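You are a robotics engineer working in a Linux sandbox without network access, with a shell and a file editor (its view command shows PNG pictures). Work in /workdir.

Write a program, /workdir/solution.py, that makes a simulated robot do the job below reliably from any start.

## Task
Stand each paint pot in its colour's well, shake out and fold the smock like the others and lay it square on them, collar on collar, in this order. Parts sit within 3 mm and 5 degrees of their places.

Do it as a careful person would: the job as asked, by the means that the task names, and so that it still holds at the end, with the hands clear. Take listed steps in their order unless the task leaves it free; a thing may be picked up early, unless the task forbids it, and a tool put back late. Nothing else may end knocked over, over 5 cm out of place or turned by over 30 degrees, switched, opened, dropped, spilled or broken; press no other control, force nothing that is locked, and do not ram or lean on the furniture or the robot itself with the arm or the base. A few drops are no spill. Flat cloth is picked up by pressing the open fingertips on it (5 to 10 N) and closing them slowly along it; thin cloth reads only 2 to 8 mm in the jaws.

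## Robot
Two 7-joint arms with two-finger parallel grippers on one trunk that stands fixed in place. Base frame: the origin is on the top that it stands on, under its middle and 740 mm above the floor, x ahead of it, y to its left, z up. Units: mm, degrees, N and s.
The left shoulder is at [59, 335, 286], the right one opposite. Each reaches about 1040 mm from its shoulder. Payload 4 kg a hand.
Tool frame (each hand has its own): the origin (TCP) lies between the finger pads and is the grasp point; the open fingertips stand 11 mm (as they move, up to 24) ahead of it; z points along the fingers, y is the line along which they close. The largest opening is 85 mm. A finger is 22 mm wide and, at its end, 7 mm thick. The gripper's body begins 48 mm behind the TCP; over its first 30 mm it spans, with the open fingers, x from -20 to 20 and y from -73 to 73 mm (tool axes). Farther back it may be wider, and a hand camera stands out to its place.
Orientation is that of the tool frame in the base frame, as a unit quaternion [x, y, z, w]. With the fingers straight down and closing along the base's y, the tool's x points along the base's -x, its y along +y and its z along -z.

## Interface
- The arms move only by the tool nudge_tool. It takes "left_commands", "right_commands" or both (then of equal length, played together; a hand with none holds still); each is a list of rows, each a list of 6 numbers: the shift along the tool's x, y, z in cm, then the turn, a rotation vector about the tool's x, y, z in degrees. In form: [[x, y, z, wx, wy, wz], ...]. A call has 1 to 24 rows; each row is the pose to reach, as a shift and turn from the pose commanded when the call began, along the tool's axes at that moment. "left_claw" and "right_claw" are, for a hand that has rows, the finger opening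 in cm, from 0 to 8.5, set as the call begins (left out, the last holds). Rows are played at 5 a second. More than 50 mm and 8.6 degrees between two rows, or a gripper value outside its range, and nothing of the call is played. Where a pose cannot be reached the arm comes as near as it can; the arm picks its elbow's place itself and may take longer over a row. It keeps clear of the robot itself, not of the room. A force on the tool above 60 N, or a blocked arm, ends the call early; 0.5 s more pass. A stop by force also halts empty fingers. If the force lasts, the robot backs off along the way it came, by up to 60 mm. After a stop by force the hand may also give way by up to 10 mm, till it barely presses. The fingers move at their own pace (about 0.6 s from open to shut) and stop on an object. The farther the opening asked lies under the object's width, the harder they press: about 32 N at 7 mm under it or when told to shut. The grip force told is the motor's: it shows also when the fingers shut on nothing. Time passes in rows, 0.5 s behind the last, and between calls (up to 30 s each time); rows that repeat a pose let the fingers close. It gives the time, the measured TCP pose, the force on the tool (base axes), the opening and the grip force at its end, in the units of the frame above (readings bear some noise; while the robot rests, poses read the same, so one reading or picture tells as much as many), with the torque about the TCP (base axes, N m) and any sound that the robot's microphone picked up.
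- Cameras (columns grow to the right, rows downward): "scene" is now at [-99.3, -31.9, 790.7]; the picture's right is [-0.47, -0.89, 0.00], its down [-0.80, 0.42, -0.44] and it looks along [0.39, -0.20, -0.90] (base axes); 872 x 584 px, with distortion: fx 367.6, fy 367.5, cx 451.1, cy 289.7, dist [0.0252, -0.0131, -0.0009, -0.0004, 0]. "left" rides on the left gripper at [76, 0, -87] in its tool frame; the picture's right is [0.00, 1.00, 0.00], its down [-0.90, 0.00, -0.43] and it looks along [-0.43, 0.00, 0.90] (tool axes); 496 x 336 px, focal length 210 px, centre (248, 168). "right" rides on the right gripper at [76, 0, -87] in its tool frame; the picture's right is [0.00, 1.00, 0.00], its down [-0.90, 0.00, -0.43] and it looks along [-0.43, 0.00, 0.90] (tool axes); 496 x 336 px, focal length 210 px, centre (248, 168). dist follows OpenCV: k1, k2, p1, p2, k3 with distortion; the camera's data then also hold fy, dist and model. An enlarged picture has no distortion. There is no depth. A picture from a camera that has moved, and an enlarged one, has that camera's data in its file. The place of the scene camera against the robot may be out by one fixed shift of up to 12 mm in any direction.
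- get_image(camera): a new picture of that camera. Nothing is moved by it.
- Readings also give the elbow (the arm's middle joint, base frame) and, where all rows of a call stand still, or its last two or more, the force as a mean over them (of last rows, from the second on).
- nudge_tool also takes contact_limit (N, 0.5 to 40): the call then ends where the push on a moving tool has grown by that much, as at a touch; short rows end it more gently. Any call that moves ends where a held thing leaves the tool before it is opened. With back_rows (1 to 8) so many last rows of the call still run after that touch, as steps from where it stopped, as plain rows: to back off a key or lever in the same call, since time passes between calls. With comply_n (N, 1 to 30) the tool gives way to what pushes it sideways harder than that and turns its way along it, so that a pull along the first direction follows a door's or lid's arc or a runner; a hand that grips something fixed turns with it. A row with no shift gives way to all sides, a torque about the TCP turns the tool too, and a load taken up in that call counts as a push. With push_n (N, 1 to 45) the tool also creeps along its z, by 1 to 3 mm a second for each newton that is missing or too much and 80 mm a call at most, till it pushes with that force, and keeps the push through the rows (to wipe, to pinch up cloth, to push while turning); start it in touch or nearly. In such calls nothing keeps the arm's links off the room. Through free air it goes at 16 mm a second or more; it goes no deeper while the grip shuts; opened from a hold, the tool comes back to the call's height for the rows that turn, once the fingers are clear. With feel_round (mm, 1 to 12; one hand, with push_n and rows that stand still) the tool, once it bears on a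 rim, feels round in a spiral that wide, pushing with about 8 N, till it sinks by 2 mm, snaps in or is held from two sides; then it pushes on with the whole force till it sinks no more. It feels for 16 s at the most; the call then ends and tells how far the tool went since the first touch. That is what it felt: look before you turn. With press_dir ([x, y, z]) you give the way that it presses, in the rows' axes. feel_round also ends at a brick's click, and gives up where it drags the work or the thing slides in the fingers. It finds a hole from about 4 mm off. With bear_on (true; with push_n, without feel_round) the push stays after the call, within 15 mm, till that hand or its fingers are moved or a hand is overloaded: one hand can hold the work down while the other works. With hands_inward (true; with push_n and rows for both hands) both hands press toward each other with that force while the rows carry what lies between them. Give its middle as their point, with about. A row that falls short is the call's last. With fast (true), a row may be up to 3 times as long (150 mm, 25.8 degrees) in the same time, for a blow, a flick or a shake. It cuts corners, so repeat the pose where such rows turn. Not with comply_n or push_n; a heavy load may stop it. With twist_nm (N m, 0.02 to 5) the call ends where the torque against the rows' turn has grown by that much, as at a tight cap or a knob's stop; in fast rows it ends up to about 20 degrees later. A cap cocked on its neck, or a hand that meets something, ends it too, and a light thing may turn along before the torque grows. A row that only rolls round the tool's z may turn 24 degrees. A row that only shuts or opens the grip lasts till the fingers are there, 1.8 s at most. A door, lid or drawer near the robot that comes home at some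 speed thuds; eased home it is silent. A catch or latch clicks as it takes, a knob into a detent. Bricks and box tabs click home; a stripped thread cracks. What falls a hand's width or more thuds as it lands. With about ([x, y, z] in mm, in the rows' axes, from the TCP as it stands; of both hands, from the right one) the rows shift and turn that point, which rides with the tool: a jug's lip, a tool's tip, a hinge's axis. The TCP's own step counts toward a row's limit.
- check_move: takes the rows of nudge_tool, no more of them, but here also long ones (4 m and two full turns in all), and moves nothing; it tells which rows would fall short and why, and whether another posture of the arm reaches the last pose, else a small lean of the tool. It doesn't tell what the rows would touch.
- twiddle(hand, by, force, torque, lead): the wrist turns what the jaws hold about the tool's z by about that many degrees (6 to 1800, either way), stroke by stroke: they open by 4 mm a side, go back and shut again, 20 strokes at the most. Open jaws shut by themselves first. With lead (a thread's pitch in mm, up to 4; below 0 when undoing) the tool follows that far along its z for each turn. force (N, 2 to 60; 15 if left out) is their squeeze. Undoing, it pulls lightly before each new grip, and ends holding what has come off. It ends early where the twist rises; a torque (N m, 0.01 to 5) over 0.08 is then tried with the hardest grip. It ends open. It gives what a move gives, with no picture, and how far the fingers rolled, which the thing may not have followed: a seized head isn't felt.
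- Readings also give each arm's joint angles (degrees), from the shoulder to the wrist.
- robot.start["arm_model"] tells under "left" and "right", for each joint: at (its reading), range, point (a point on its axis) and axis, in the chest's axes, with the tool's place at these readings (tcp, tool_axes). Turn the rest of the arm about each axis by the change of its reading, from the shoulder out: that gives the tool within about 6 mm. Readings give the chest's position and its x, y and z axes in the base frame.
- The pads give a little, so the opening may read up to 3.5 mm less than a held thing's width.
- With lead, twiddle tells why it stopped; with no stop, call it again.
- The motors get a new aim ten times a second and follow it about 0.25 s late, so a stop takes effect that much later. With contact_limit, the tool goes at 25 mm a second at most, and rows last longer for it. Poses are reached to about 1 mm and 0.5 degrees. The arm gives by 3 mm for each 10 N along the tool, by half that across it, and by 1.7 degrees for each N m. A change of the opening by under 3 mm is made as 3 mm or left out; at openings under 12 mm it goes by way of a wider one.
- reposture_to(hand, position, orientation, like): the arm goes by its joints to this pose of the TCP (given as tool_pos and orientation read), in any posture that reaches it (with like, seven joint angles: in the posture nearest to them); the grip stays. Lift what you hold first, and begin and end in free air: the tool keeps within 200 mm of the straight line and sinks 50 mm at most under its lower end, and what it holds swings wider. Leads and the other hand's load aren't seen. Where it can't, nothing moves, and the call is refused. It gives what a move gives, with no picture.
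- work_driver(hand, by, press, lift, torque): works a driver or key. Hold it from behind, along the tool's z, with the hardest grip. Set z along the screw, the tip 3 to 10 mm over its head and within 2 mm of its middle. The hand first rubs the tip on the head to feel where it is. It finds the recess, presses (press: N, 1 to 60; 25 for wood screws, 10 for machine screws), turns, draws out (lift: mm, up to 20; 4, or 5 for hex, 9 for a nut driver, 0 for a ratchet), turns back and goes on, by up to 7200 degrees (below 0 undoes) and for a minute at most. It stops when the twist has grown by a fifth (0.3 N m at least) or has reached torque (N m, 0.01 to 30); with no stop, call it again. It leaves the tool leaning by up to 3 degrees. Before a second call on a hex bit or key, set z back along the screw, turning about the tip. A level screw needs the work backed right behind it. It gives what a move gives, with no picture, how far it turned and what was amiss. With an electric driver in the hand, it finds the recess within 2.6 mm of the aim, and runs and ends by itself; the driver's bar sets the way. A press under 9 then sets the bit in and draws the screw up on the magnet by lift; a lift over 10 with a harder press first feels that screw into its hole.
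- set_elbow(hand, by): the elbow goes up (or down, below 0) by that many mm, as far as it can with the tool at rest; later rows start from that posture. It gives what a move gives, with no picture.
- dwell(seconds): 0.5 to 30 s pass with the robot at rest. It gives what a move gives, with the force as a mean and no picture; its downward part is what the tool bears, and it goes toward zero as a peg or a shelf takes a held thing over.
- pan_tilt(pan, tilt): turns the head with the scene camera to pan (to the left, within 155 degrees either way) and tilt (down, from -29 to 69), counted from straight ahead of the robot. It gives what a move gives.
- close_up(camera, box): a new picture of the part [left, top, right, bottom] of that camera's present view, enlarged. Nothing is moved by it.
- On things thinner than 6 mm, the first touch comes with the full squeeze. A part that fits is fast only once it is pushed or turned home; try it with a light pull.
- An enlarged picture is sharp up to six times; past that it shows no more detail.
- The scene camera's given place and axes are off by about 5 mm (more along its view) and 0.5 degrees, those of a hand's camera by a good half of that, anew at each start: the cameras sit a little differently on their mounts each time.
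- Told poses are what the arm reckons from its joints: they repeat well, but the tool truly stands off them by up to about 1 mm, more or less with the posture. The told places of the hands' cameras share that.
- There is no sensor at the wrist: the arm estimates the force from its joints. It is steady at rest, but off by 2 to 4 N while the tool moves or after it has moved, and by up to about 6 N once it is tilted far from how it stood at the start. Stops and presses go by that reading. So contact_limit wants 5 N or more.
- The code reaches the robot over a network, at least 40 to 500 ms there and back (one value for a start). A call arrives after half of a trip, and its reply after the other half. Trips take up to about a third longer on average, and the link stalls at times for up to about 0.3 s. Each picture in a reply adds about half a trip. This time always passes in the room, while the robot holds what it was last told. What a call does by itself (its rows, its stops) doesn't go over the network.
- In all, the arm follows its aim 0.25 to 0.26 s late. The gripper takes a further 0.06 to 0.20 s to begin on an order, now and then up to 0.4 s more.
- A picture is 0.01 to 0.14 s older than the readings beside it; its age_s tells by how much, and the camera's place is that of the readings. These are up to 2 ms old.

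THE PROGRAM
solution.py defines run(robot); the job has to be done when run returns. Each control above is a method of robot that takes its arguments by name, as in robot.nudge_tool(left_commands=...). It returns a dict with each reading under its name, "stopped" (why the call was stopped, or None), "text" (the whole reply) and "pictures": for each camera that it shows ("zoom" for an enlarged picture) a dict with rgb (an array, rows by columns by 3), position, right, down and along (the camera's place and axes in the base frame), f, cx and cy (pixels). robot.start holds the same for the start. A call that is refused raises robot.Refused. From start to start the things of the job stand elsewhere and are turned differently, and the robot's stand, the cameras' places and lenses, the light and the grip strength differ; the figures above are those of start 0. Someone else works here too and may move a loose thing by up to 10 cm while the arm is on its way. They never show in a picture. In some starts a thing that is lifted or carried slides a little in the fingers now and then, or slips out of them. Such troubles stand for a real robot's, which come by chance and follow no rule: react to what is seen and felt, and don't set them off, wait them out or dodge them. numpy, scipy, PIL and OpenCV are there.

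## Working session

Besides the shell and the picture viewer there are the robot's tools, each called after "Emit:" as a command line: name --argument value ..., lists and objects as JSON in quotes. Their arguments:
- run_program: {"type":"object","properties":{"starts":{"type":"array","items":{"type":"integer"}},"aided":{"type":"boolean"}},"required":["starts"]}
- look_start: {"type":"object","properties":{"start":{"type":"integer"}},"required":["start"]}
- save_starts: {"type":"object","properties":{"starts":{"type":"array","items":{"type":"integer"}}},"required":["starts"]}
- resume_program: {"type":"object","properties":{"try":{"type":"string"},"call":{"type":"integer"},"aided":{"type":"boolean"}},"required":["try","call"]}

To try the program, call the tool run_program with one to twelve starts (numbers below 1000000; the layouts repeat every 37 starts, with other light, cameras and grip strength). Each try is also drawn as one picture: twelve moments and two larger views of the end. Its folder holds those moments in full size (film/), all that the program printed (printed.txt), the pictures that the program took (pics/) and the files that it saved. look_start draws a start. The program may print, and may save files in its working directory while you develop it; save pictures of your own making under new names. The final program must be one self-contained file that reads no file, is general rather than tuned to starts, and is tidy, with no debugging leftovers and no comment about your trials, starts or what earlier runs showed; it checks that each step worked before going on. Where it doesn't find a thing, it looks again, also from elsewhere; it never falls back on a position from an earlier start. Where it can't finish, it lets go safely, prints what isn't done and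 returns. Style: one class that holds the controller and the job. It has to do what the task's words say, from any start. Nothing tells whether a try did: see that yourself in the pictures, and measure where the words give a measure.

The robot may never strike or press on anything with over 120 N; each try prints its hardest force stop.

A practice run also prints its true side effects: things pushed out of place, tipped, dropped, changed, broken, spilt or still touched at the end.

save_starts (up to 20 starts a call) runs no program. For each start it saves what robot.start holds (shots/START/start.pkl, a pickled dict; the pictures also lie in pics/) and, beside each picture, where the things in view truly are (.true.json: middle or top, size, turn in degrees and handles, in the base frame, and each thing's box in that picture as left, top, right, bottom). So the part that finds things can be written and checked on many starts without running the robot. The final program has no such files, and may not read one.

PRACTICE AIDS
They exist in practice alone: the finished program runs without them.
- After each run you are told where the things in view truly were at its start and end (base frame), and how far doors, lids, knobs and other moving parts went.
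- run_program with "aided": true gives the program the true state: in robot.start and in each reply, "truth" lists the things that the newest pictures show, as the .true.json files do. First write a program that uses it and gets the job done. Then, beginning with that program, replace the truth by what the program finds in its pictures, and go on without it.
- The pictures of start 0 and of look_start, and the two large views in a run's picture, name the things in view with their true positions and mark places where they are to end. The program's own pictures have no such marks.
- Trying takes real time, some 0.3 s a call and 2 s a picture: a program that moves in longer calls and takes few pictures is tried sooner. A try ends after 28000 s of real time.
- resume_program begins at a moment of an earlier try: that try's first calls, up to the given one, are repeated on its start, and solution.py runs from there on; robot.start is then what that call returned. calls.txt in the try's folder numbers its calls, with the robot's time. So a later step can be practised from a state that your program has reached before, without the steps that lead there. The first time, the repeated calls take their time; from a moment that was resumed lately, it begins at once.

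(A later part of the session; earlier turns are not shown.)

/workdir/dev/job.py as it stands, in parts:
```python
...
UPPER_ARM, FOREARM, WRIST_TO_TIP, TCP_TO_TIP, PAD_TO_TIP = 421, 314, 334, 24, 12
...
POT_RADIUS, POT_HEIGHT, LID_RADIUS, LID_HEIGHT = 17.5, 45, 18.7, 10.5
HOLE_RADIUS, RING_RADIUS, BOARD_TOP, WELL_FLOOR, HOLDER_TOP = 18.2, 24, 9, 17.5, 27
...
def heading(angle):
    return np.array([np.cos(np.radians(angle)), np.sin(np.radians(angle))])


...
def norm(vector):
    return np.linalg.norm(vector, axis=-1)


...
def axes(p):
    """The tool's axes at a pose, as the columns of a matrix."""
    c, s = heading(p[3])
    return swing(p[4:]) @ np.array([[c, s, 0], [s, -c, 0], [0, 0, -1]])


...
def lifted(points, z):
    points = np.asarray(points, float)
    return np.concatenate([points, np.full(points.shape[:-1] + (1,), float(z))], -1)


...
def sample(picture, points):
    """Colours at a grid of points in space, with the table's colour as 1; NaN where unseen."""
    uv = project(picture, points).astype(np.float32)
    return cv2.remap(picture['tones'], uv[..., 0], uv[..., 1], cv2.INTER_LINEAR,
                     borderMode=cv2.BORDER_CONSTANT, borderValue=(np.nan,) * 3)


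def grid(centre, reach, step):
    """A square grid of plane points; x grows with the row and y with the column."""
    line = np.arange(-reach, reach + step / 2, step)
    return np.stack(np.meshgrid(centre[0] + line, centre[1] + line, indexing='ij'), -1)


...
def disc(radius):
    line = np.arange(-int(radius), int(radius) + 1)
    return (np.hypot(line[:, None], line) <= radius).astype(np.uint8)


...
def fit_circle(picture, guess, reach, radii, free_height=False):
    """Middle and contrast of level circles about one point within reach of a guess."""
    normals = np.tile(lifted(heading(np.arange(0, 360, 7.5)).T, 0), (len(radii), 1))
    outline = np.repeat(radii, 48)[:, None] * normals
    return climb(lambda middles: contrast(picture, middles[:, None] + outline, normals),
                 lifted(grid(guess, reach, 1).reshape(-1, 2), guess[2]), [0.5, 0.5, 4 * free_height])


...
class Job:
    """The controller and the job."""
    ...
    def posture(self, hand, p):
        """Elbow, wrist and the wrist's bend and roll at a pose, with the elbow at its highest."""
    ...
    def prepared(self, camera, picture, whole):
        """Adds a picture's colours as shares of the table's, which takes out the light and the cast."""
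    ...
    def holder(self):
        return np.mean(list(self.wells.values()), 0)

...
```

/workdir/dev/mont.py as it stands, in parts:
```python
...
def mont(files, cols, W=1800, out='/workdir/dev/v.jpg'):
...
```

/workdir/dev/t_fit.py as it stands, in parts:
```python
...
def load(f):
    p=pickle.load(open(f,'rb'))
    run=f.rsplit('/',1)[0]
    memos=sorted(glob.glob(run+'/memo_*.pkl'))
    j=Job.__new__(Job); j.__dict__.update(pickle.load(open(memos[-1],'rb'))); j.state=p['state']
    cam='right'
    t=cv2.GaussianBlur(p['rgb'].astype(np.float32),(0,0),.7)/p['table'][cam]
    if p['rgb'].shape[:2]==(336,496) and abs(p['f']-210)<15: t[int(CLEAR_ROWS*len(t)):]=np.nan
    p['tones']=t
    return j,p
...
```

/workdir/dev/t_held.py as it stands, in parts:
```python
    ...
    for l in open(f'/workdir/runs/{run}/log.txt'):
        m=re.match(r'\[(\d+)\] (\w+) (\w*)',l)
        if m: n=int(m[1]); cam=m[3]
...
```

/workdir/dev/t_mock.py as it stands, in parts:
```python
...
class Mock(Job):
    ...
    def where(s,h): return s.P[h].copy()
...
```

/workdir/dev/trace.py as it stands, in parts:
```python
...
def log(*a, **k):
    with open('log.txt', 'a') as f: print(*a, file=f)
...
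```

View /workdir/dev/v.jpg

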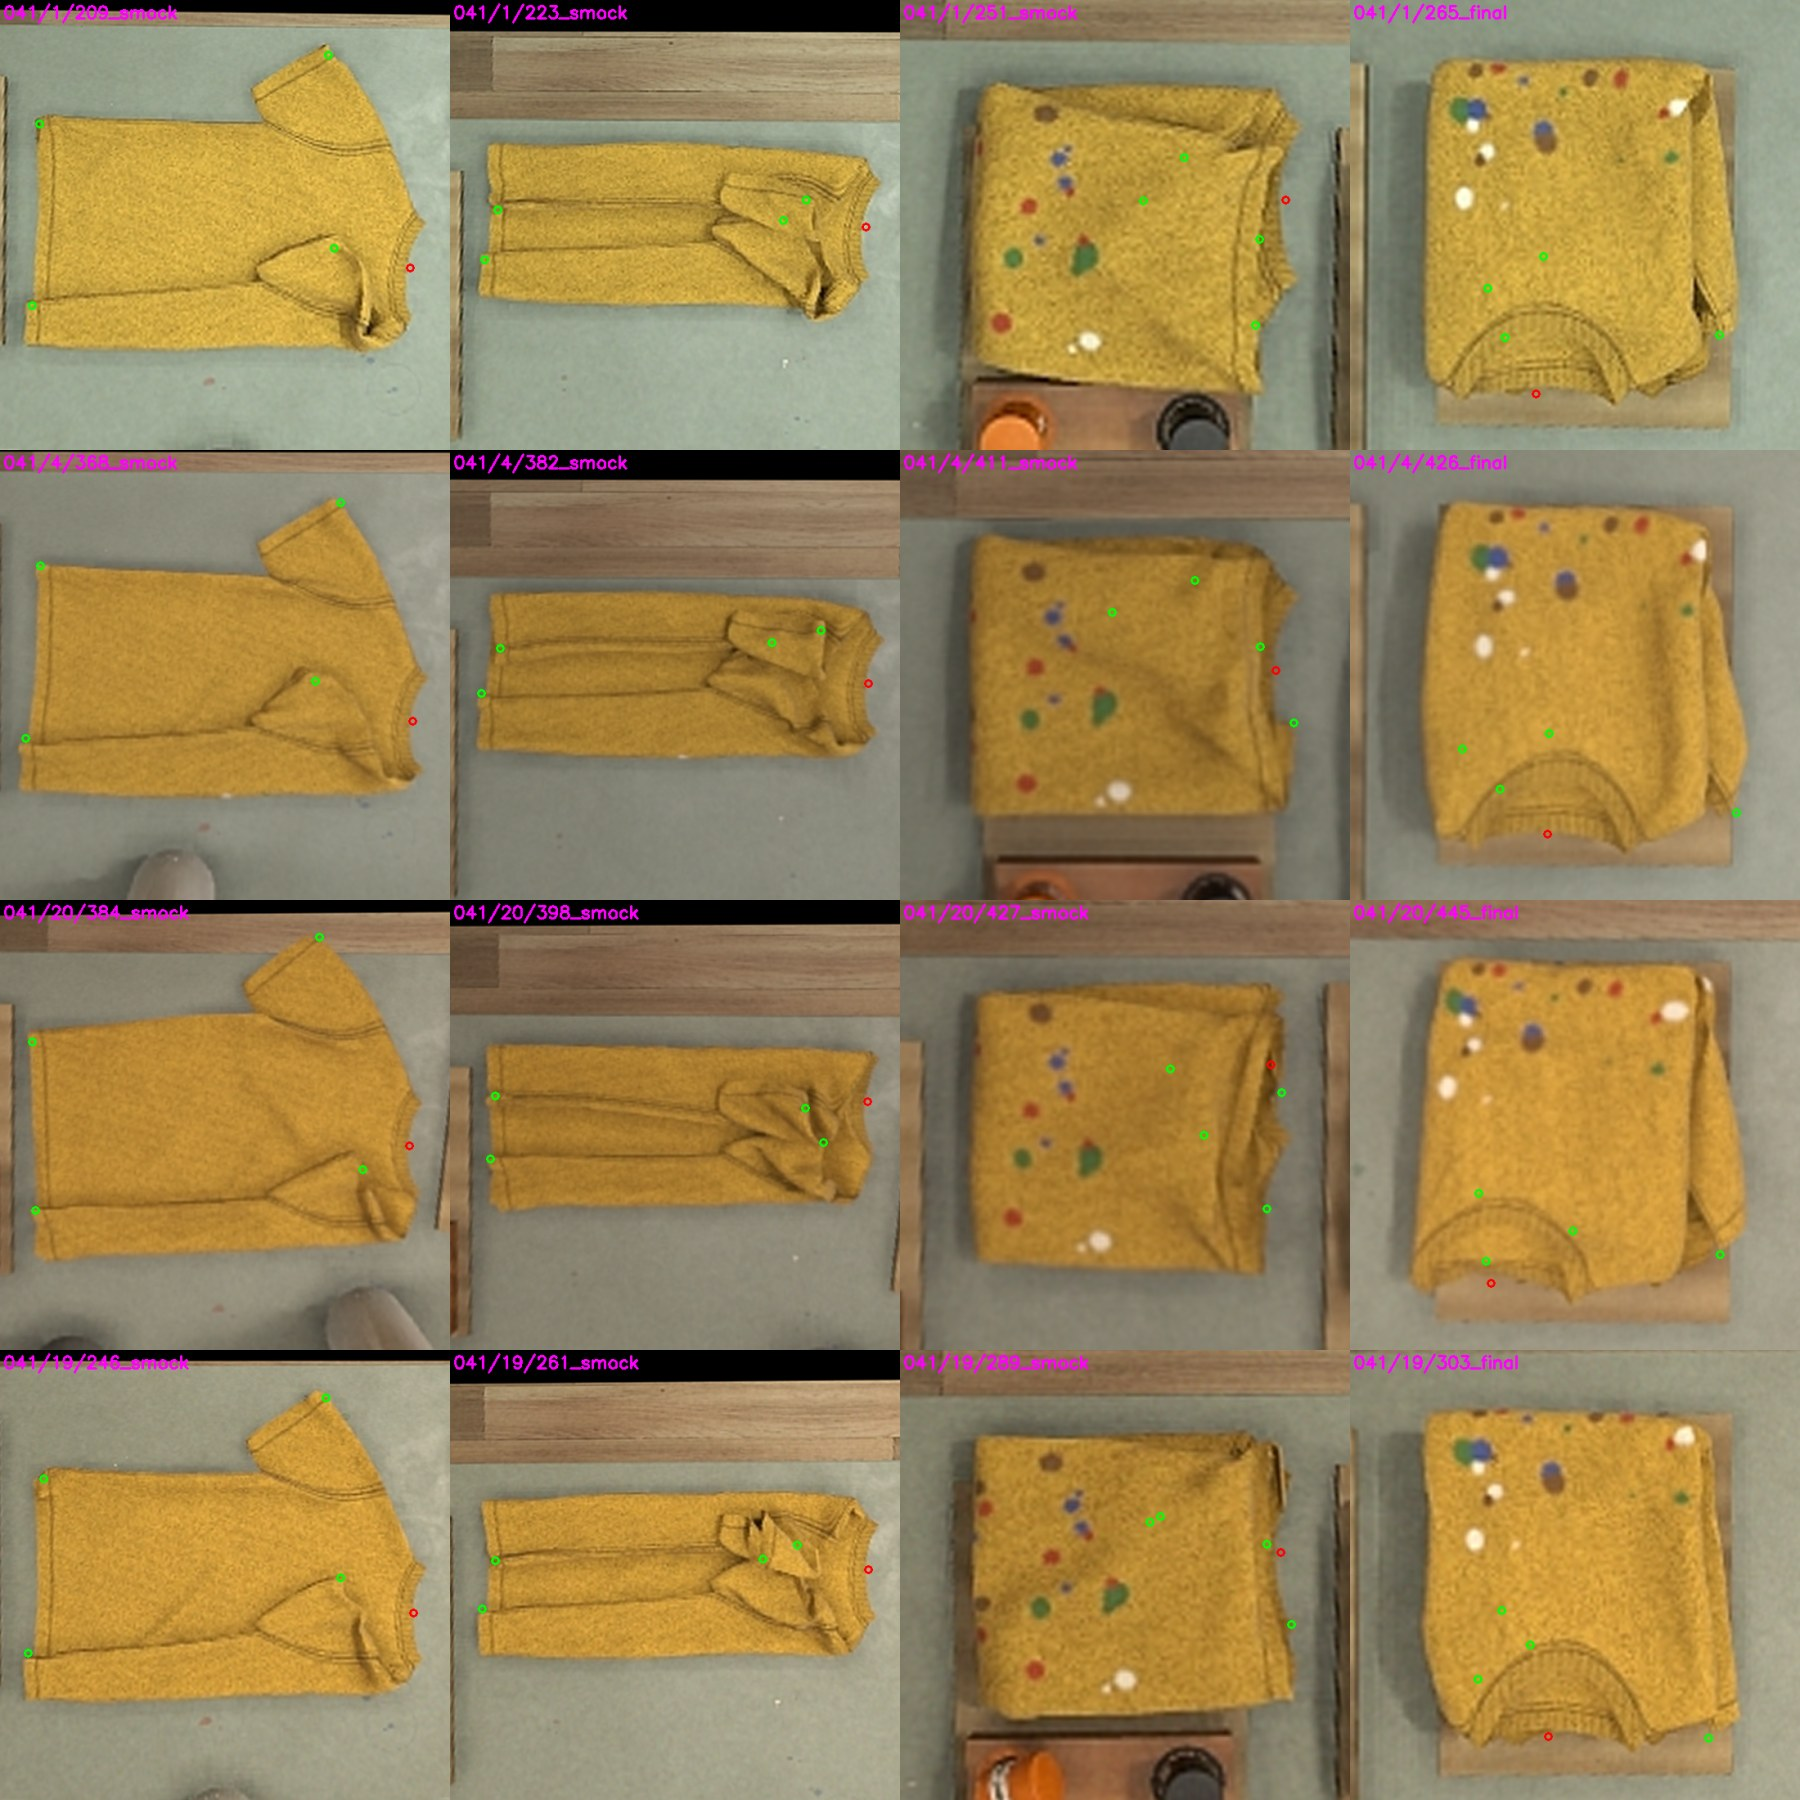

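```bash
cd /workdir; ls runs/041_start19/pics | head -20; ls runs/041_start19/pics | wc -l; cat runs/041_start19/pics/$(ls runs/041_start19/pics | grep zoom | grep json | head -1); grep -h "NOTE seated" runs/041_start*/log.txt | awk '{print $NF}' | sort -n | uniq -c | tr '\n' ' '; head -5 runs/041_start19/calls.txt; cat dev/mont.py
```

```text
000_left.json
000_left.png
000_right.json
000_right.png
000_scene.json
000_scene.png
001_scene.json
001_scene.png
007_left.json
007_left.png
008_zoom.json
008_zoom.png
011_left.json
011_left.png
012_zoom.json
012_zoom.png
014_left.json
014_left.png
015_zoom.json
015_zoom.png
204
{"position": [265.1, 3.5, 278.8], "right": [-0.7644, 0.6448, -0.0019], "down": [0.6031, 0.7161, 0.3512], "along": [0.2279, 0.2673, -0.9363], "f": 331.6, "cx": 263.8, "cy": 265.0, "age_s": 0.04}      2 0.47       1 0.58       1 0.62       2 0.63       2 0.64       4 0.65       3 0.66       2 0.67       7 0.68       4 0.69      12 0.7       5 0.71       6 0.72       7 0.73       8 0.74       5 0.75       4 0.76       3 0.77       4 0.78       4 0.79       4 0.8       6 0.81       4 0.82       4 0.83       5 0.84       3 0.85       1 0.87 1 0.1 s get_image
2 8.3 s reposture_to
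3 16.6 s reposture_to
4 20.8 s nudge_tool
5 20.9 s get_image
import sys, cv2, numpy as np
def mont(files, cols, W=1800, out='/workdir/dev/v.jpg'):
    w = W//cols; ims = []
    for f in files:
        im = cv2.imread(f) if isinstance(f, str) else f
        if im is None: continue
        im = cv2.resize(im, (w, int(im.shape[0]*w/im.shape[1])), interpolation=cv2.INTER_AREA if im.shape[1] > w else cv2.INTER_CUBIC)
        if isinstance(f, str): cv2.putText(im, f.split('/')[-1][:-4], (4, 16), 0, .55, (255, 0, 255), 2)
        ims.append(im)
    rows = []
    for i in range(0, len(ims), cols):
        r = ims[i:i+cols]; h = max(x.shape[0] for x in r)
        r = [np.pad(x, ((0, h-x.shape[0]), (0, 0), (0, 0))) for x in r]+[np.zeros((h, w, 3), np.uint8)]*(cols-len(r))
        rows.append(np.hstack(r))
    cv2.imwrite(out, np.vstack(rows), [cv2.IMWRITE_JPEG_QUALITY, 88])
if __name__ == '__main__':
    mont(sys.argv[3:], int(sys.argv[1]), int(sys.argv[2]))
```

```bash
cd /workdir/dev; cat > t_seated.py <<'E'
from t_fit import *
import json,re,os
np.set_printoptions(precision=1)
def cases(run):
  for d in sorted(glob.glob(f'/workdir/runs/{run}_start*')):
    memos=sorted(glob.glob(d+'/memo_*.pkl'))
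    if not memos: continue
    m=pickle.load(open(memos[0],'rb')); n=0
    for l in open(d+'/log.txt'):
        k=re.match(r'\[(\d+)\] (\w+) (\w*)',l)
        if k:
            n=int(k[1])
            if k[2]=='get_image': cam=k[3]
        if l.startswith('NOTE seated'):
            f=f'{d}/pics/{n:03d}_zoom'
            if not os.path.exists(f+'.png'): continue
            p={k:np.array(v) for k,v in json.load(open(f+'.json')).items()}; p['rgb']=cv2.imread(f+'.png')[...,::-1]
            j=Job.__new__(Job); j.__dict__.update(m)
            yield d[14:],n,l.split()[2],j,j.prepared(cam,p,False),l.strip()
if __name__=='__main__':
  ims=[]
  for name,n,colour,j,p,l in cases('041'):
    if (name.endswith('19') or name.endswith('t34') or name.endswith('t22')) and len(ims)<36:
        im=np.ascontiguousarray(p['rgb'][...,::-1]); im=cv2.resize(im,(400,400))
        cv2.putText(im,f'{name[9:]} {n} {l[12:]}',(4,18),0,.5,(255,0,255),2); ims.append(im)
  mont(ims,8,1920)
E
python t_seated.py
```

```text
(no output)
```

View /workdir/dev/v.jpg

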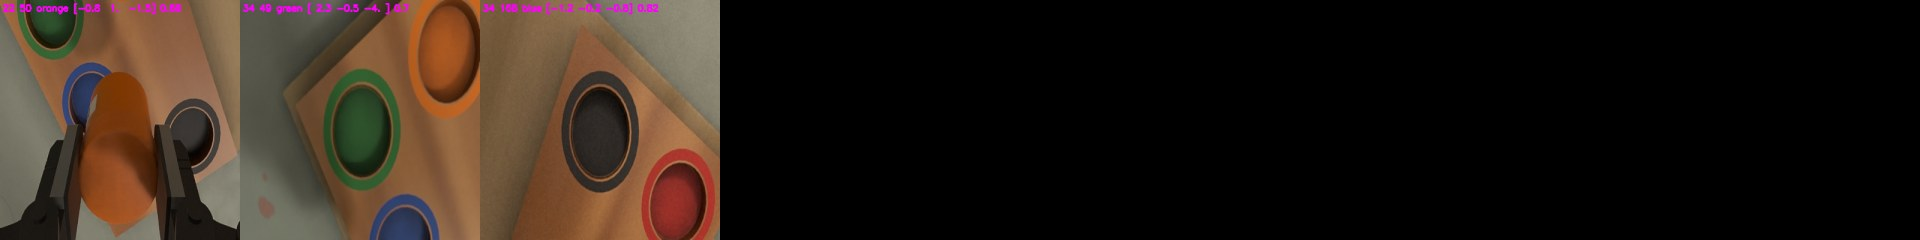

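```bash
cd /workdir/dev; python - <<'E'
import re
s=open('t_seated.py').read()
s=s.replace("m=pickle.load(open(memos[0],'rb')); n=0","m=pickle.load(open(memos[0],'rb')); n=0; zs=sorted(glob.glob(d+'/pics/*_zoom.png')); z=-1")
s=s.replace("            if k[2]=='get_image': cam=k[3]\n","            if k[2]=='get_image': cam=k[3]\n            if k[2]=='close_up': z+=1\n")
s=s.replace("f=f'{d}/pics/{n:03d}_zoom'","f=zs[z][:-4] if z<len(zs) else 'x'")
open('t_seated.py','w').write(s)
E
python t_seated.py
```

```text
(no output)
```

View /workdir/dev/v.jpg

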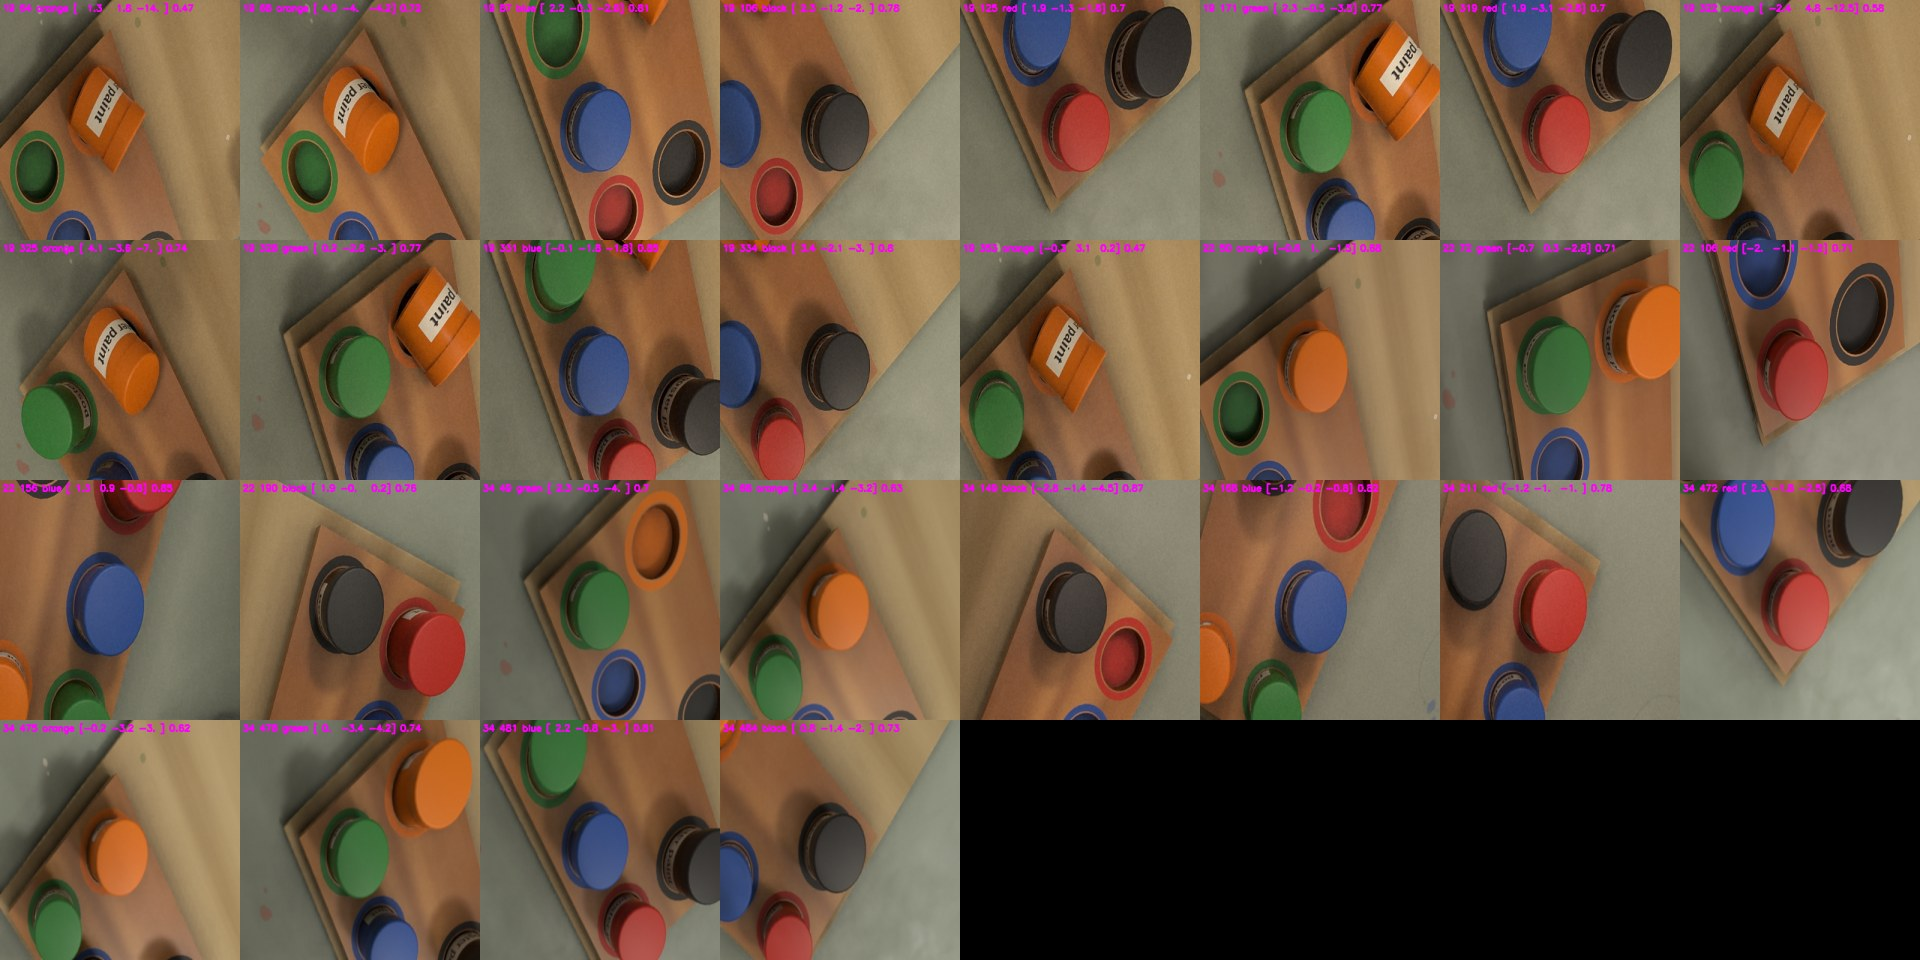

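```bash
cd /workdir/dev; cat > t_seated2.py <<'E'
from t_seated import *
out=[]
for run in ('040','041'):
  for name,n,colour,j,p,l in cases(run):
    top=np.r_[j.wells[colour],WELL_FLOOR+POT_HEIGHT]
    lid,r=fit_circle(p,top,4,[LID_RADIUS],True)
    pts=grid(lid,15,1.5); pts=np.where((norm(pts-lid[:2])<15.1)[...,None],pts,lid[:2])
    t=cv2.blur(sample(p,lifted(pts,lid[2])),(2,2)).reshape(-1,3)
    lg=np.log(t+0.1)
    sp=np.ptp(np.percentile(lg,[2,98],axis=0),axis=0)
    out.append((sp.max(),name,n,colour,round(r,2),lid-top,sp))
out.sort(key=lambda o:-o[0])
np.set_printoptions(precision=2)
for o in out[:25]+out[-3:]: print('%.2f'%o[0],*o[1:])
print(len(out))
E
python t_seated2.py
```

```text
1.89 041_start19 322 orange 0.57 [ -2.38   4.81 -12.5 ] [0.44 0.83 1.89]
1.83 041_start19 64 orange 0.46 [  1.34   1.84 -14.  ] [0.3  0.76 1.83]
1.79 041_start19 353 orange 0.47 [-0.28  3.09  0.25] [0.32 0.72 1.79]
0.62 041_start19 68 orange 0.72 [ 4.91 -4.03 -4.25] [0.22 0.26 0.62]
0.58 041_start19 325 orange 0.74 [ 4.06 -3.59 -7.  ] [0.21 0.24 0.58]
0.41 040_start6 51 orange 0.69 [ 0.84 -1.22 -1.25] [0.08 0.14 0.41]
0.41 040_start24 53 orange 0.68 [-0.94 -0.38 -2.5 ] [0.08 0.14 0.41]
0.40 041_start1 284 orange 0.66 [-0.75 -0.16  1.5 ] [0.08 0.13 0.4 ]
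0.39 041_start4 449 orange 0.65 [ 0.06 -0.19 -2.  ] [0.07 0.12 0.39]
0.38 041_start1 52 orange 0.65 [ 0.5  -1.66 -1.75] [0.1  0.13 0.38]
0.38 040_start34 69 orange 0.64 [ 0.47 -1.97 -2.25] [0.05 0.11 0.38]
0.38 041_start34 475 orange 0.61 [ 2.34 -1.   -3.  ] [0.09 0.14 0.38]
0.38 040_start22 104 red 0.75 [-3.41 -0.12 -1.  ] [0.1  0.33 0.38]
0.37 041_start20 467 orange 0.75 [ 2.69  0.03 -1.  ] [0.06 0.08 0.37]
0.37 041_start8 308 orange 0.65 [ 2.22 -1.59 -1.25] [0.06 0.11 0.37]
0.37 041_start34 68 orange 0.62 [ 2.41 -1.34 -3.25] [0.09 0.13 0.37]
0.37 041_start22 50 orange 0.67 [-0.75  1.03 -1.5 ] [0.06 0.1  0.37]
0.37 041_start4 135 orange 0.65 [ 0.34 -0.53 -2.75] [0.07 0.11 0.37]
0.36 041_start11 390 orange 0.69 [-0.16  0.38 -3.25] [0.05 0.09 0.36]
0.36 041_start8 61 orange 0.66 [ 1.78 -2.31 -2.5 ] [0.08 0.12 0.36]
0.35 041_start28 53 orange 0.62 [ 0.78 -0.69 -2.5 ] [0.07 0.14 0.35]
0.35 041_start6 52 orange 0.64 [ 1.28 -1.09 -1.5 ] [0.06 0.13 0.35]
0.35 041_start24 54 orange 0.63 [-0.16  0.72 -1.25] [0.06 0.14 0.35]
0.35 041_start11 73 orange 0.69 [-0.09  0.59 -3.  ] [0.04 0.07 0.35]
0.35 041_start24 308 orange 0.64 [ 0.84  0.28 -1.5 ] [0.06 0.14 0.35]
0.13 041_start9 287 green 0.75 [ 0.22  0.78 -2.  ] [0.13 0.06 0.11]
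0.12 041_start20 470 green 0.74 [ 0.84 -0.03 -0.25] [0.12 0.08 0.11]
0.11 041_start20 71 green 0.72 [ 0.53  0.25 -0.75] [0.11 0.05 0.11]
148
```

```bash
cd /workdir/dev; cat > t_wall.py <<'E'
from t_fit import *
import re
for d in sorted(glob.glob('/workdir/runs/04[01]_start*')):
    memos=sorted(glob.glob(d+'/memo_*.pkl'))
    if not memos: continue
    j=Job.__new__(Job); j.__dict__.update(pickle.load(open(memos[0],'rb')))
    wall=j.holder()@j.leftward+530
    sh=j.shoulder['left'][:2]; out=[]; last=''
    for l in open(d+'/log.txt'):
        if l.startswith('['): n=l.split()[0]
        if l.startswith('NOTE'): last=l.split()[1]
        k=re.match(r'\s+L n=\d+ \[(.*?)\] .* q=\[(.*)\]',l)
        if k:
            q=[float(x) for x in k[2].split(',')]; p=np.array([float(x) for x in k[1].split()])
            e=sh+421*np.sin(np.radians(q[1]))*heading(-q[0])
            w=(p[:3]-WRIST_TO_TIP*axes(p)[:,2])[:2]
            me=j.posture('left',p)[0][:2]
            out.append((wall-e@j.leftward,wall-w@j.leftward,wall-me@j.leftward,n,last,q[:3]))
    out.sort(key=lambda o:min(o[:2]))
    print(d[14:],'wall %.0f seen %.0f shoulder %.0f'%(wall,j.left,wall-sh@j.leftward))
    if wall-sh@j.leftward<170:
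        for o in out[:12]: print('    elbow %.0f wrist %.0f model elbow %.0f'%o[:3],*o[3:])
E
python t_wall.py; cat > t_seated3.py <<'E'
from t_seated import *
out=[]
for run in ('040','041'):
  for name,n,colour,j,p,l in cases(run):
    top=np.r_[j.wells[colour],WELL_FLOOR+POT_HEIGHT]
    lid,r=fit_circle(p,top,4,[LID_RADIUS],True)
    t=sample(p,lifted(grid(lid,15,1),lid[2])).mean(-1)[disc(15)>0]
    out.append((np.ptp(np.log(np.percentile(t,[2,98])+0.1)),name,n,colour,round(r,2),lid-top))
out.sort(key=lambda o:-o[0])
for o in out[:14]+out[-3:]: print('%.2f'%o[0],*o[1:])
E
python t_seated3.py
```

```text
040_start1 wall 548 seen 532 shoulder 218
040_start19 wall 543 seen 486 shoulder 213
040_start22 wall 448 seen 426 shoulder 118
    elbow 125 wrist 171 model elbow 131 [16] calibrate [4.0, 15.0, -4.0]
    elbow 128 wrist 173 model elbow 131 [233] pinch [6.0, 14.0, -2.0]
    elbow 131 wrist 173 model elbow 132 [203] span [7.0, 15.0, 0.0]
    elbow 131 wrist 174 model elbow 132 [218] pinch [7.0, 15.0, -1.0]
    elbow 131 wrist 172 model elbow 132 [262] span [7.0, 15.0, -1.0]
    elbow 133 wrist 171 model elbow 131 [2]  [8.0, 15.0, 2.0]
    elbow 147 wrist 171 model elbow 131 [335] pinch [17.0, 14.0, 13.0]
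    elbow 151 wrist 171 model elbow 131 [305] span [18.0, 15.0, 15.0]
    elbow 151 wrist 169 model elbow 131 [320] pinch [18.0, 15.0, 14.0]
    elbow 157 wrist 168 model elbow 130 [361] pinch [23.0, 14.0, 22.0]
    elbow 169 wrist 170 model elbow 131 [284] span [28.0, 15.0, 29.0]
    elbow 175 wrist 467 model elbow 177 [7] ring [52.0, 10.0, -24.0]
040_start24 wall 446 seen 406 shoulder 255
040_start34 wall 441 seen 398 shoulder 112
    elbow 100 wrist 131 model elbow 123 [263] pinch [-3.0, 41.0, -8.0]
    elbow 105 wrist 168 model elbow 126 [238] span [-4.0, 16.0, -16.0]
    elbow 113 wrist 172 model elbow 127 [538] pinch [0.0, 15.0, -10.0]
    elbow 113 wrist 170 model elbow 127 [217] span [0.0, 16.0, -10.0]
    elbow 120 wrist 170 model elbow 127 [196] span [4.0, 15.0, -5.0]
    elbow 121 wrist 171 model elbow 127 [267] pinch [4.0, 16.0, -5.0]
    elbow 124 wrist 177 model elbow 129 [252] pinch [6.0, 15.0, -2.0]
    elbow 128 wrist 170 model elbow 127 [176] span [8.0, 15.0, 0.0]
    elbow 130 wrist 171 model elbow 127 [2]  [9.0, 15.0, 3.0]
    elbow 132 wrist 170 model elbow 127 [17] calibrate [10.0, 15.0, 4.0]
    elbow 135 wrist 171 model elbow 127 [295] pinch [13.0, 14.0, 8.0]
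    elbow 141 wrist 168 model elbow 126 [331] span [16.0, 14.0, 12.0]
040_start6 wall 445 seen 197 shoulder 253
040_start9 wall 745 seen 628 shoulder 415
041_start1 wall 548 seen 532 shoulder 217
041_start11 wall 545 seen 530 shoulder 215
041_start19 wall 540 seen 486 shoulder 210
041_start20 wall 695 seen 510 shoulder 365
041_start22 wall 447 seen 426 shoulder 117
    elbow 85 wrist 248 model elbow 147 [134] route [-17.0, 15.0, -58.0]
    elbow 88 wrist 237 model elbow 157 [132] route [-13.0, 18.0, -50.0]
    elbow 88 wrist 237 model elbow 157 [133] route [-13.0, 18.0, -51.0]
    elbow 120 wrist 240 model elbow 150 [171] route [2.0, 11.0, -35.0]
    elbow 124 wrist 172 model elbow 131 [16] calibrate [4.0, 14.0, -5.0]
    elbow 130 wrist 173 model elbow 132 [264] span [7.0, 15.0, -1.0]
    elbow 133 wrist 252 model elbow 152 [137] route [13.0, 10.0, -27.0]
    elbow 134 wrist 170 model elbow 131 [2]  [9.0, 15.0, 3.0]
    elbow 135 wrist 283 model elbow 182 [177] route [7.0, 20.0, -30.0]
    elbow 143 wrist 270 model elbow 164 [135] route [17.0, 12.0, -27.0]
    elbow 143 wrist 262 model elbow 159 [125] pot [21.0, 10.0, -20.0]
    elbow 147 wrist 170 model elbow 131 [430] pinch [16.0, 15.0, 13.0]
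041_start24 wall 447 seen 406 shoulder 256
041_start28 wall 445 seen 370 shoulder 254
041_start34 wall 442 seen 398 shoulder 112
    elbow 79 wrist 225 model elbow 150 [190] route [-14.0, 20.0, -44.0]
    elbow 93 wrist 81 model elbow 96 [109] route [-6.0, 28.0, -1.0]
    elbow 85 wrist 162 model elbow 141 [420] pinch [-6.0, 42.0, -18.0]
    elbow 86 wrist 234 model elbow 167 [188] route [-9.0, 25.0, -41.0]
    elbow 86 wrist 234 model elbow 167 [189] route [-9.0, 25.0, -41.0]
    elbow 87 wrist 169 model elbow 126 [394] span [-13.0, 16.0, -28.0]
    elbow 91 wrist 88 model elbow 96 [103] route [-5.0, 40.0, -1.0]
    elbow 94 wrist 132 model elbow 122 [119] route [-5.0, 34.0, -10.0]
    elbow 94 wrist 173 model elbow 128 [374] span [-9.0, 17.0, -24.0]
    elbow 94 wrist 110 model elbow 111 [104] route [-4.0, 45.0, -4.0]
    elbow 94 wrist 110 model elbow 111 [105] route [-4.0, 45.0, -4.0]
    elbow 97 wrist 149 model elbow 132 [117] route [-4.0, 37.0, -11.0]
041_start4 wall 494 seen 474 shoulder 164
    elbow 155 wrist 169 model elbow 165 [16] calibrate [-5.0, 15.0, -7.0]
    elbow 168 wrist 167 model elbow 165 [248] span [2.0, 14.0, 2.0]
    elbow 168 wrist 169 model elbow 165 [2]  [2.0, 15.0, 2.0]
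    elbow 168 wrist 168 model elbow 165 [423] pinch [2.0, 15.0, 3.0]
    elbow 219 wrist 168 model elbow 165 [379] pinch [28.0, 16.0, 38.0]
    elbow 175 wrist 169 model elbow 165 [323] span [6.0, 14.0, 7.0]
    elbow 192 wrist 170 model elbow 165 [303] span [16.0, 14.0, 21.0]
    elbow 211 wrist 170 model elbow 166 [345] span [24.0, 16.0, 33.0]
    elbow 182 wrist 170 model elbow 166 [280] span [10.0, 14.0, 12.0]
    elbow 220 wrist 170 model elbow 166 [395] pinch [29.0, 16.0, 39.0]
    elbow 189 wrist 170 model elbow 166 [365] span [14.0, 14.0, 18.0]
    elbow 189 wrist 464 model elbow 191 [7] ring [42.0, 5.0, -26.0]
041_start6 wall 445 seen 197 shoulder 253
041_start8 wall 444 seen 422 shoulder 114
    elbow 96 wrist 171 model elbow 128 [241] pinch [-9.0, 16.0, -23.0]
    elbow 96 wrist 169 model elbow 128 [257] pinch [-9.0, 16.0, -23.0]
    elbow 105 wrist 193 model elbow 160 [252] pinch [-2.0, 35.0, -18.0]
    elbow 110 wrist 173 model elbow 129 [285] pinch [-2.0, 16.0, -14.0]
    elbow 121 wrist 171 model elbow 128 [16] calibrate [4.0, 15.0, -5.0]
    elbow 121 wrist 174 model elbow 129 [185] span [4.0, 15.0, -5.0]
    elbow 129 wrist 171 model elbow 128 [2]  [8.0, 15.0, 1.0]
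    elbow 131 wrist 167 model elbow 127 [225] span [9.0, 15.0, 3.0]
    elbow 155 wrist 173 model elbow 129 [204] span [22.0, 15.0, 20.0]
    elbow 172 wrist 463 model elbow 173 [7] ring [53.0, 10.0, -25.0]
    elbow 229 wrist 453 model elbow 238 [13] ring [50.0, 21.0, -30.0]
    elbow 233 wrist 489 model elbow 259 [4]  [37.0, 28.0, -36.0]
041_start9 wall 744 seen 628 shoulder 415
1.02 041_start19 322 orange 0.57 [ -2.4   4.8 -12.5]
0.78 041_start19 64 orange 0.46 [  1.3   1.8 -14. ]
0.77 041_start19 353 orange 0.47 [-0.3  3.1  0.2]
0.37 040_start6 108 black 0.76 [ 0.7 -0.6 -0.8]
0.35 041_start8 119 black 0.78 [ 2.  -1.9 -2.8]
0.35 040_start24 91 black 0.77 [-1.   0.1 -0.8]
0.34 041_start1 130 black 0.78 [ 0.2 -1.6 -3.2]
0.34 041_start19 334 black 0.8 [ 3.4 -2.1 -3. ]
0.34 041_start1 293 black 0.79 [ 0.4 -1.9 -4. ]
0.34 041_start8 317 black 0.79 [ 2.1 -2.3 -3.5]
0.34 041_start19 106 black 0.78 [ 2.3 -1.2 -2. ]
0.34 041_start34 484 black 0.73 [ 0.8 -1.4 -2. ]
0.33 041_start4 49 black 0.74 [-0.4  1.1  1.2]
0.33 041_start19 68 orange 0.72 [ 4.9 -4.  -4.2]
0.09 041_start9 287 green 0.75 [ 0.2  0.8 -2. ]
0.09 041_start11 397 blue 0.83 [-1.6 -0.9 -2. ]
0.09 041_start11 113 blue 0.84 [-1.1 -1.  -2.5]
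```

```bash
cd /workdir; awk '/^\[(10[1-9]|11[5-9]|18[6-9]|190|39[2-5]|41[2-9]|42[0-2])\]/{p=1;print;next} /^\[/{p=0} p' runs/041_start34/log.txt | cut -c1-230; python - <<'E'
import json
t=json.load(open('/workdir/shots/22/pics/000_scene.true.json')) if __import__('os').path.exists('/workdir/shots/22/pics/000_scene.true.json') else None
import glob
print(glob.glob('/workdir/shots/22/*'), glob.glob('/workdir/shots/22/pics/*'))
E
```

```text
[101] get_image left real=0.5/139
[102] close_up left real=0.6/140
NOTE pot red [356.4 172.   40.5] 0.56 [353.8 164.1  18.3  60.6] 0.82
NOTE route red 17.24530725342935 left [array([356.4, 168.6,  11.9,  60.6, -17.2, -30.5]), array([352. , 149. ,  27.6, 270. ,  -0. , -55. ]), 38, False]
[103] nudge_tool  real=2.5/143 t=181.9  left_claw=5.0
      L n=16 [368.9 191.6  48.1  60.3 -17.7 -30.3] w=50.4 F=[-2.2, -0.6, -0.5] q=[-5, 40, -1, 114, -36, 52, -28]
[104] nudge_tool  real=0.8/144 t=183.4  
      L n=4 [356.6 168.4  12.5  60.5 -16.7 -30.5] w=50.4 F=[-0.9, 1.2, -0.8] q=[-4, 45, -4, 118, -41, 44, -24]
[105] nudge_tool  real=1.2/145 t=185.5  left_claw=2.9
      L n=2 [356.5 168.1  12.7  60.5 -16.7 -30.5] w=37.2 F=[-1.0, 1.1, -0.4] q=[-4, 45, -4, 118, -41, 44, -24]
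[106] nudge_tool  real=1.9/147 t=187.2  
      L n=5 [356.9 169.  104.2  60.7 -17.4 -30.3] w=37.2 F=[-0.5, -0.3, -0.5] q=[-2, 32, -1, 116, -35, 57, -34]
[107] nudge_tool  real=1.8/149 t=189.6 stopped in row 5 (left hand): the arm was blocked (upper arm on something outside); the commanded pose is now the measured one 
      L n=24 [356.2 162.8 104.8  41.5 -15.1 -33.2] w=37.2 F=[-1.3, 0.7, -1.4] q=[-4, 32, -2, 118, -39, 55, -10]
   SHORT {'left': array([352. , 149. ,  56.6, 270. ,  -0. , -55. ])}
[108] nudge_tool  real=1.0/150 t=191.2  left_claw=5.2
      L n=2 [356.3 162.8 104.8  41.5 -15.1 -33.2] w=51.7 F=[-1.4, 0.7, -0.9] q=[-4, 32, -2, 118, -39, 55, -10]
[109] nudge_tool  real=0.8/150 t=192.5  
      L n=3 [365.5 184.8 137.1  41.4 -15.1 -33.1] w=51.7 F=[-1.6, 0.1, 0.3] q=[-6, 28, -1, 115, -35, 62, -12]
[115] nudge_tool  real=1.2/160 t=204.5  left_claw=2.9
      L n=2 [370.8 168.   12.6  46.1 -24.2 -25.1] w=37.6 F=[-0.4, 0.8, -0.4] q=[3, 47, 0, 107, -32, 54, -23]
[116] nudge_tool  real=1.2/161 t=206.3  
      L n=5 [371.8 168.1 105.2  45.5 -24.1 -25.2] w=37.6 F=[0.0, 0.1, -1.5] q=[4, 36, 2, 105, -29, 66, -30]
[117] nudge_tool  real=2.1/163 t=209.1 stopped in row 1 (left hand): the arm was blocked (upper arm on something outside); the commanded pose is now the measured one 
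      L n=15 [370.9 163.1 107.3  44.5 -24.2 -24.5] w=37.6 F=[-1.5, -0.5, -2.3] q=[-4, 37, -11, 105, -22, 63, -37]
   SHORT {'left': array([360.6, 163.7,  56.6,  30. ,  47.6,  27.5])}
[118] nudge_tool  real=1.3/165 t=210.5  left_claw=5.2
      L n=2 [370.9 163.  107.4  44.6 -24.1 -24.6] w=51.7 F=[-1.5, -0.4, -1.7] q=[-4, 37, -11, 105, -22, 63, -37]
[119] nudge_tool  real=0.7/165 t=211.8  
      L n=3 [386.1 179.1 140.1  44.6 -24.1 -24.6] w=51.7 F=[-2.7, 0.1, -1.0] q=[-5, 34, -10, 100, -21, 70, -38]
[186] nudge_tool  real=2.2/256 t=316.3  left_claw=2.9
      L n=2 [250.9 119.2  12.  -45.7 -24.8  24.7] w=37.6 F=[-0.2, 1.9, 0.7] q=[35, 52, -18, 100, 12, 66, -14]
[187] nudge_tool  real=2.4/259 t=318.1  
      L n=5 [250.1 119.1 104.8 -45.  -24.7  24.7] w=37.6 F=[-0.8, 0.8, -1.1] q=[34, 41, -20, 98, 9, 78, -13]
[188] nudge_tool  real=4.1/263 t=321.4 stopped in row 9 (left hand): the arm was blocked (upper arm on something outside); the commanded pose is now the measured one 
      L n=16 [282.1 119.1 106.  -68.9 -11.7 -16.1] w=37.6 F=[-2.0, 0.6, -2.1] q=[-9, 25, -41, 126, -6, 37, 44]
   SHORT {'left': array([316.6, 149.2,  56.6, 270. ,  -0. , -55. ])}
[189] nudge_tool  real=1.5/264 t=322.7  left_claw=5.2
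      L n=2 [282.  119.2 106.  -68.9 -11.7 -16.1] w=51.7 F=[-2.2, 0.4, -1.7] q=[-9, 25, -41, 126, -6, 37, 44]
[190] nudge_tool  real=1.6/266 t=324.1  
      L n=3 [288.7 128.6 143.7 -69.3 -11.7 -16. ] w=51.7 F=[-1.3, 0.0, -0.7] q=[-14, 20, -44, 123, -8, 46, 47]
[392] nudge_tool  real=5.7/2486 t=834.4  left_claw=3.0 right_claw=3.0
      L n=2 [ 258.8 -225.5   18.2  -99.8  -35.2   -0.3] w=30.4 F=[-1.8, 1.4, 0.1] q=[41, 78, -48, 45, 16, 84, 33]
      R n=2 [ 325.5 -566.3   17.9 -134.3  -35.3   -0.2] w=29.9 F=[-1.7, 1.9, -1.5] q=[-10, 55, 30, 93, -5, 67, -97]
[393] nudge_tool  real=6.5/2493 t=837.1  
      L n=6 [ 298.3 -225.8  127.7 -100.3  -34.5   -1.7] w=30.4 F=[-1.4, 1.1, 0.0] q=[41, 72, -50, 33, 15, 98, 33]
      R n=6 [ 365.4 -565.7  128.2 -134.3  -35.3   -0.2] w=29.9 F=[-0.8, 0.4, -2.3] q=[-8, 47, 32, 82, -3, 85, -96]
[394] nudge_tool  real=2.0/2495 t=840.5  left_claw=8.5
      L n=13 [475.6 274.7 329.8  -7.6   0.3  -0.3] w=85.1 F=[-1.3, 1.8, -1.5] q=[-13, 16, -28, 80, 8, 84, -7]
[395] nudge_tool  real=3.2/2498 t=845.5  right_claw=8.5
      R n=21 [ 347.2 -435.8  443.     0.5    5.3    0. ] w=85.1 F=[-2.4, 0.2, -2.0] q=[-10, -4, 11, 82, -1, 98, 22]
[412] nudge_tool  real=0.6/2593 t=888.2  
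      R n=1 [ 433.7 -431.3  443.1    0.2    5.     0.1] w=85.1 F=[-2.1, -0.4, 0.6] q=[-37, 8, -25, 69, 2, 98, 13]
NOTE pinch {'left': array([ 524.9, -220.2,   10. ,  -12.8,    7.8,   -1.8]), 'right': array([ 385.1, -223. ,   10. , -192.8,   15.6,   -3.5])}
[413] nudge_tool  real=3.7/2597 t=895.5  left_claw=3.0 right_claw=3.0
      L n=24 [ 525.5 -218.9  129.2  -12.4    9.3   -2.9] w=29.7 F=[-0.6, 0.1, -0.4] q=[48, 60, -13, 38, 17, 75, -45]
      R n=24 [ 385.6 -223.2  130.2  167.2   15.7   -3.4] w=29.9 F=[-3.5, -1.9, 0.4] q=[-11, 16, -46, 131, 43, 34, 99]
[414] nudge_tool  real=1.0/2598 t=897.2  left_claw=3.0 right_claw=3.0
      L n=3 [ 524.3 -220.3   32.3  -13.     7.5   -1.9] w=29.7 F=[-0.7, 1.0, -0.8] q=[48, 67, -12, 41, 17, 67, -46]
      R n=3 [ 385.2 -223.2   31.7  167.2   15.8   -3.7] w=29.9 F=[-4.0, -0.3, -1.1] q=[12, 30, -22, 138, 88, 22, 52]
[415] nudge_tool  real=3.4/2602 t=898.9  contact_limit=10
      L n=3 [ 524.5 -220.8    9.6  -13.     7.5   -1.9] w=29.7 F=[-2.2, 1.1, 0.8] q=[48, 68, -12, 42, 17, 65, -46]
      R n=3 [ 385.  -222.7    9.9  167.1   15.5   -3.4] w=29.9 F=[-3.4, -0.4, 0.7] q=[12, 35, -22, 139, 100, 23, 40]
[416] nudge_tool  real=5.0/2607 t=900.3  push_n=7
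      L n=3 [ 525.4 -220.9    5.1  -13.     7.5   -2. ] w=29.7 F=[-1.9, 1.0, 2.7] q=[48, 69, -12, 42, 17, 64, -46]
      R n=3 [ 386.1 -222.8    6.6  167.1   15.5   -3.4] w=29.9 F=[-3.5, -0.9, 1.9] q=[11, 35, -22, 139, 102, 23, 38]
[417] nudge_tool  real=5.1/2612 t=901.6  push_n=7
      L n=3 [ 525.8 -221.3    4.5  -13.1    7.9   -1.8] w=29.7 F=[-3.0, 2.1, 5.6] q=[48, 68, -12, 42, 18, 64, -46]
      R n=3 [ 386.4 -223.5    4.1  167.1   15.5   -3.5] w=29.9 F=[-2.3, -0.2, 2.9] q=[11, 36, -22, 139, 103, 24, 37]
[418] nudge_tool  real=5.1/2617 t=903.0  push_n=7
      L n=3 [ 525.8 -221.8    4.3  -13.1    7.9   -1.9] w=29.9 F=[-3.7, 1.8, 6.6] q=[48, 69, -12, 42, 18, 64, -46]
      R n=3 [ 386.6 -223.4    3.7  167.1   15.4   -3.6] w=30.4 F=[-2.8, -1.1, 9.1] q=[11, 36, -22, 139, 103, 24, 38]
[419] nudge_tool  real=6.9/2624 t=904.5  left_claw=0.0 right_claw=0.0 push_n=7
      L n=2 [ 525.6 -222.9    4.7  -12.8    7.8   -2.3] w=1.5 F=[-2.9, -0.6, 6.6] q=[48, 68, -12, 42, 17, 64, -46]
      R n=2 [ 386.4 -224.5    4.5  167.    15.4   -3.7] w=2.4 F=[-2.7, -2.4, 7.6] q=[11, 36, -22, 139, 102, 24, 38]
[420] nudge_tool  real=24.8/2649 t=909.5 stopped in row 20 (left hand): the arm was blocked (upper arm on something outside); the commanded pose is now the measured one 
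      L n=20 [525.7 284.1  33.7 -13.3  -0.7  -0.1] w=1.5 F=[-1.0, 0.6, 0.7] q=[-6, 42, -18, 100, 17, 42, -7]
      R n=20 [383.9 283.7  35.2 167.3   6.2   2.8] w=2.4 F=[-1.9, -0.2, 1.1] q=[51, 67, -39, 49, 44, 70, 84]
   SHORT {'left': array([524.4, 314.4,  35. , -12.8,   0. ,   0. ]), 'right': array([385.2, 312.8,  35. , 167. ,   0. ,   0. ])}
[421] nudge_tool  real=28.4/2677 t=915.4  
      L n=24 [541.  -83.   26.2 -10.1   5.1  21.2] w=1.5 F=[-0.4, -0.4, 0.7] q=[48, 71, -8, 35, 24, 88, -45]
      R n=24 [400.4 -93.6  27.5 168.5   2.8  36.4] w=2.0 F=[-4.0, 0.8, 0.9] q=[-28, 55, -51, 128, 51, 4, 113]
[422] nudge_tool  real=7.6/2685 t=917.0  left_claw=3.0 right_claw=3.0
      L n=2 [540.9 -83.9  26.9  -9.7   5.   21.2] w=29.7 F=[-0.6, 0.5, -0.5] q=[48, 71, -8, 35, 24, 88, -45]
      R n=2 [401.1 -93.5  27.7 168.6   2.7  36.6] w=29.9 F=[-3.5, -0.6, -1.2] q=[-29, 56, -52, 128, 51, 5, 113]
['/workdir/shots/22/start.pkl', '/workdir/shots/22/pics'] ['/workdir/shots/22/pics/000_scene.png', '/workdir/shots/22/pics/000_left.json', '/workdir/shots/22/pics/000_left.png', '/workdir/shots/22/pics/000_scene.json', '/workdir/shots/22/pics/000_scene.true.json', '/workdir/shots/22/pics/000_right.true.json', '/workdir/shots/22/pics/000_right.png', '/workdir/shots/22/pics/000_left.true.json', '/workdir/shots/22/pics/000_right.json']
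```

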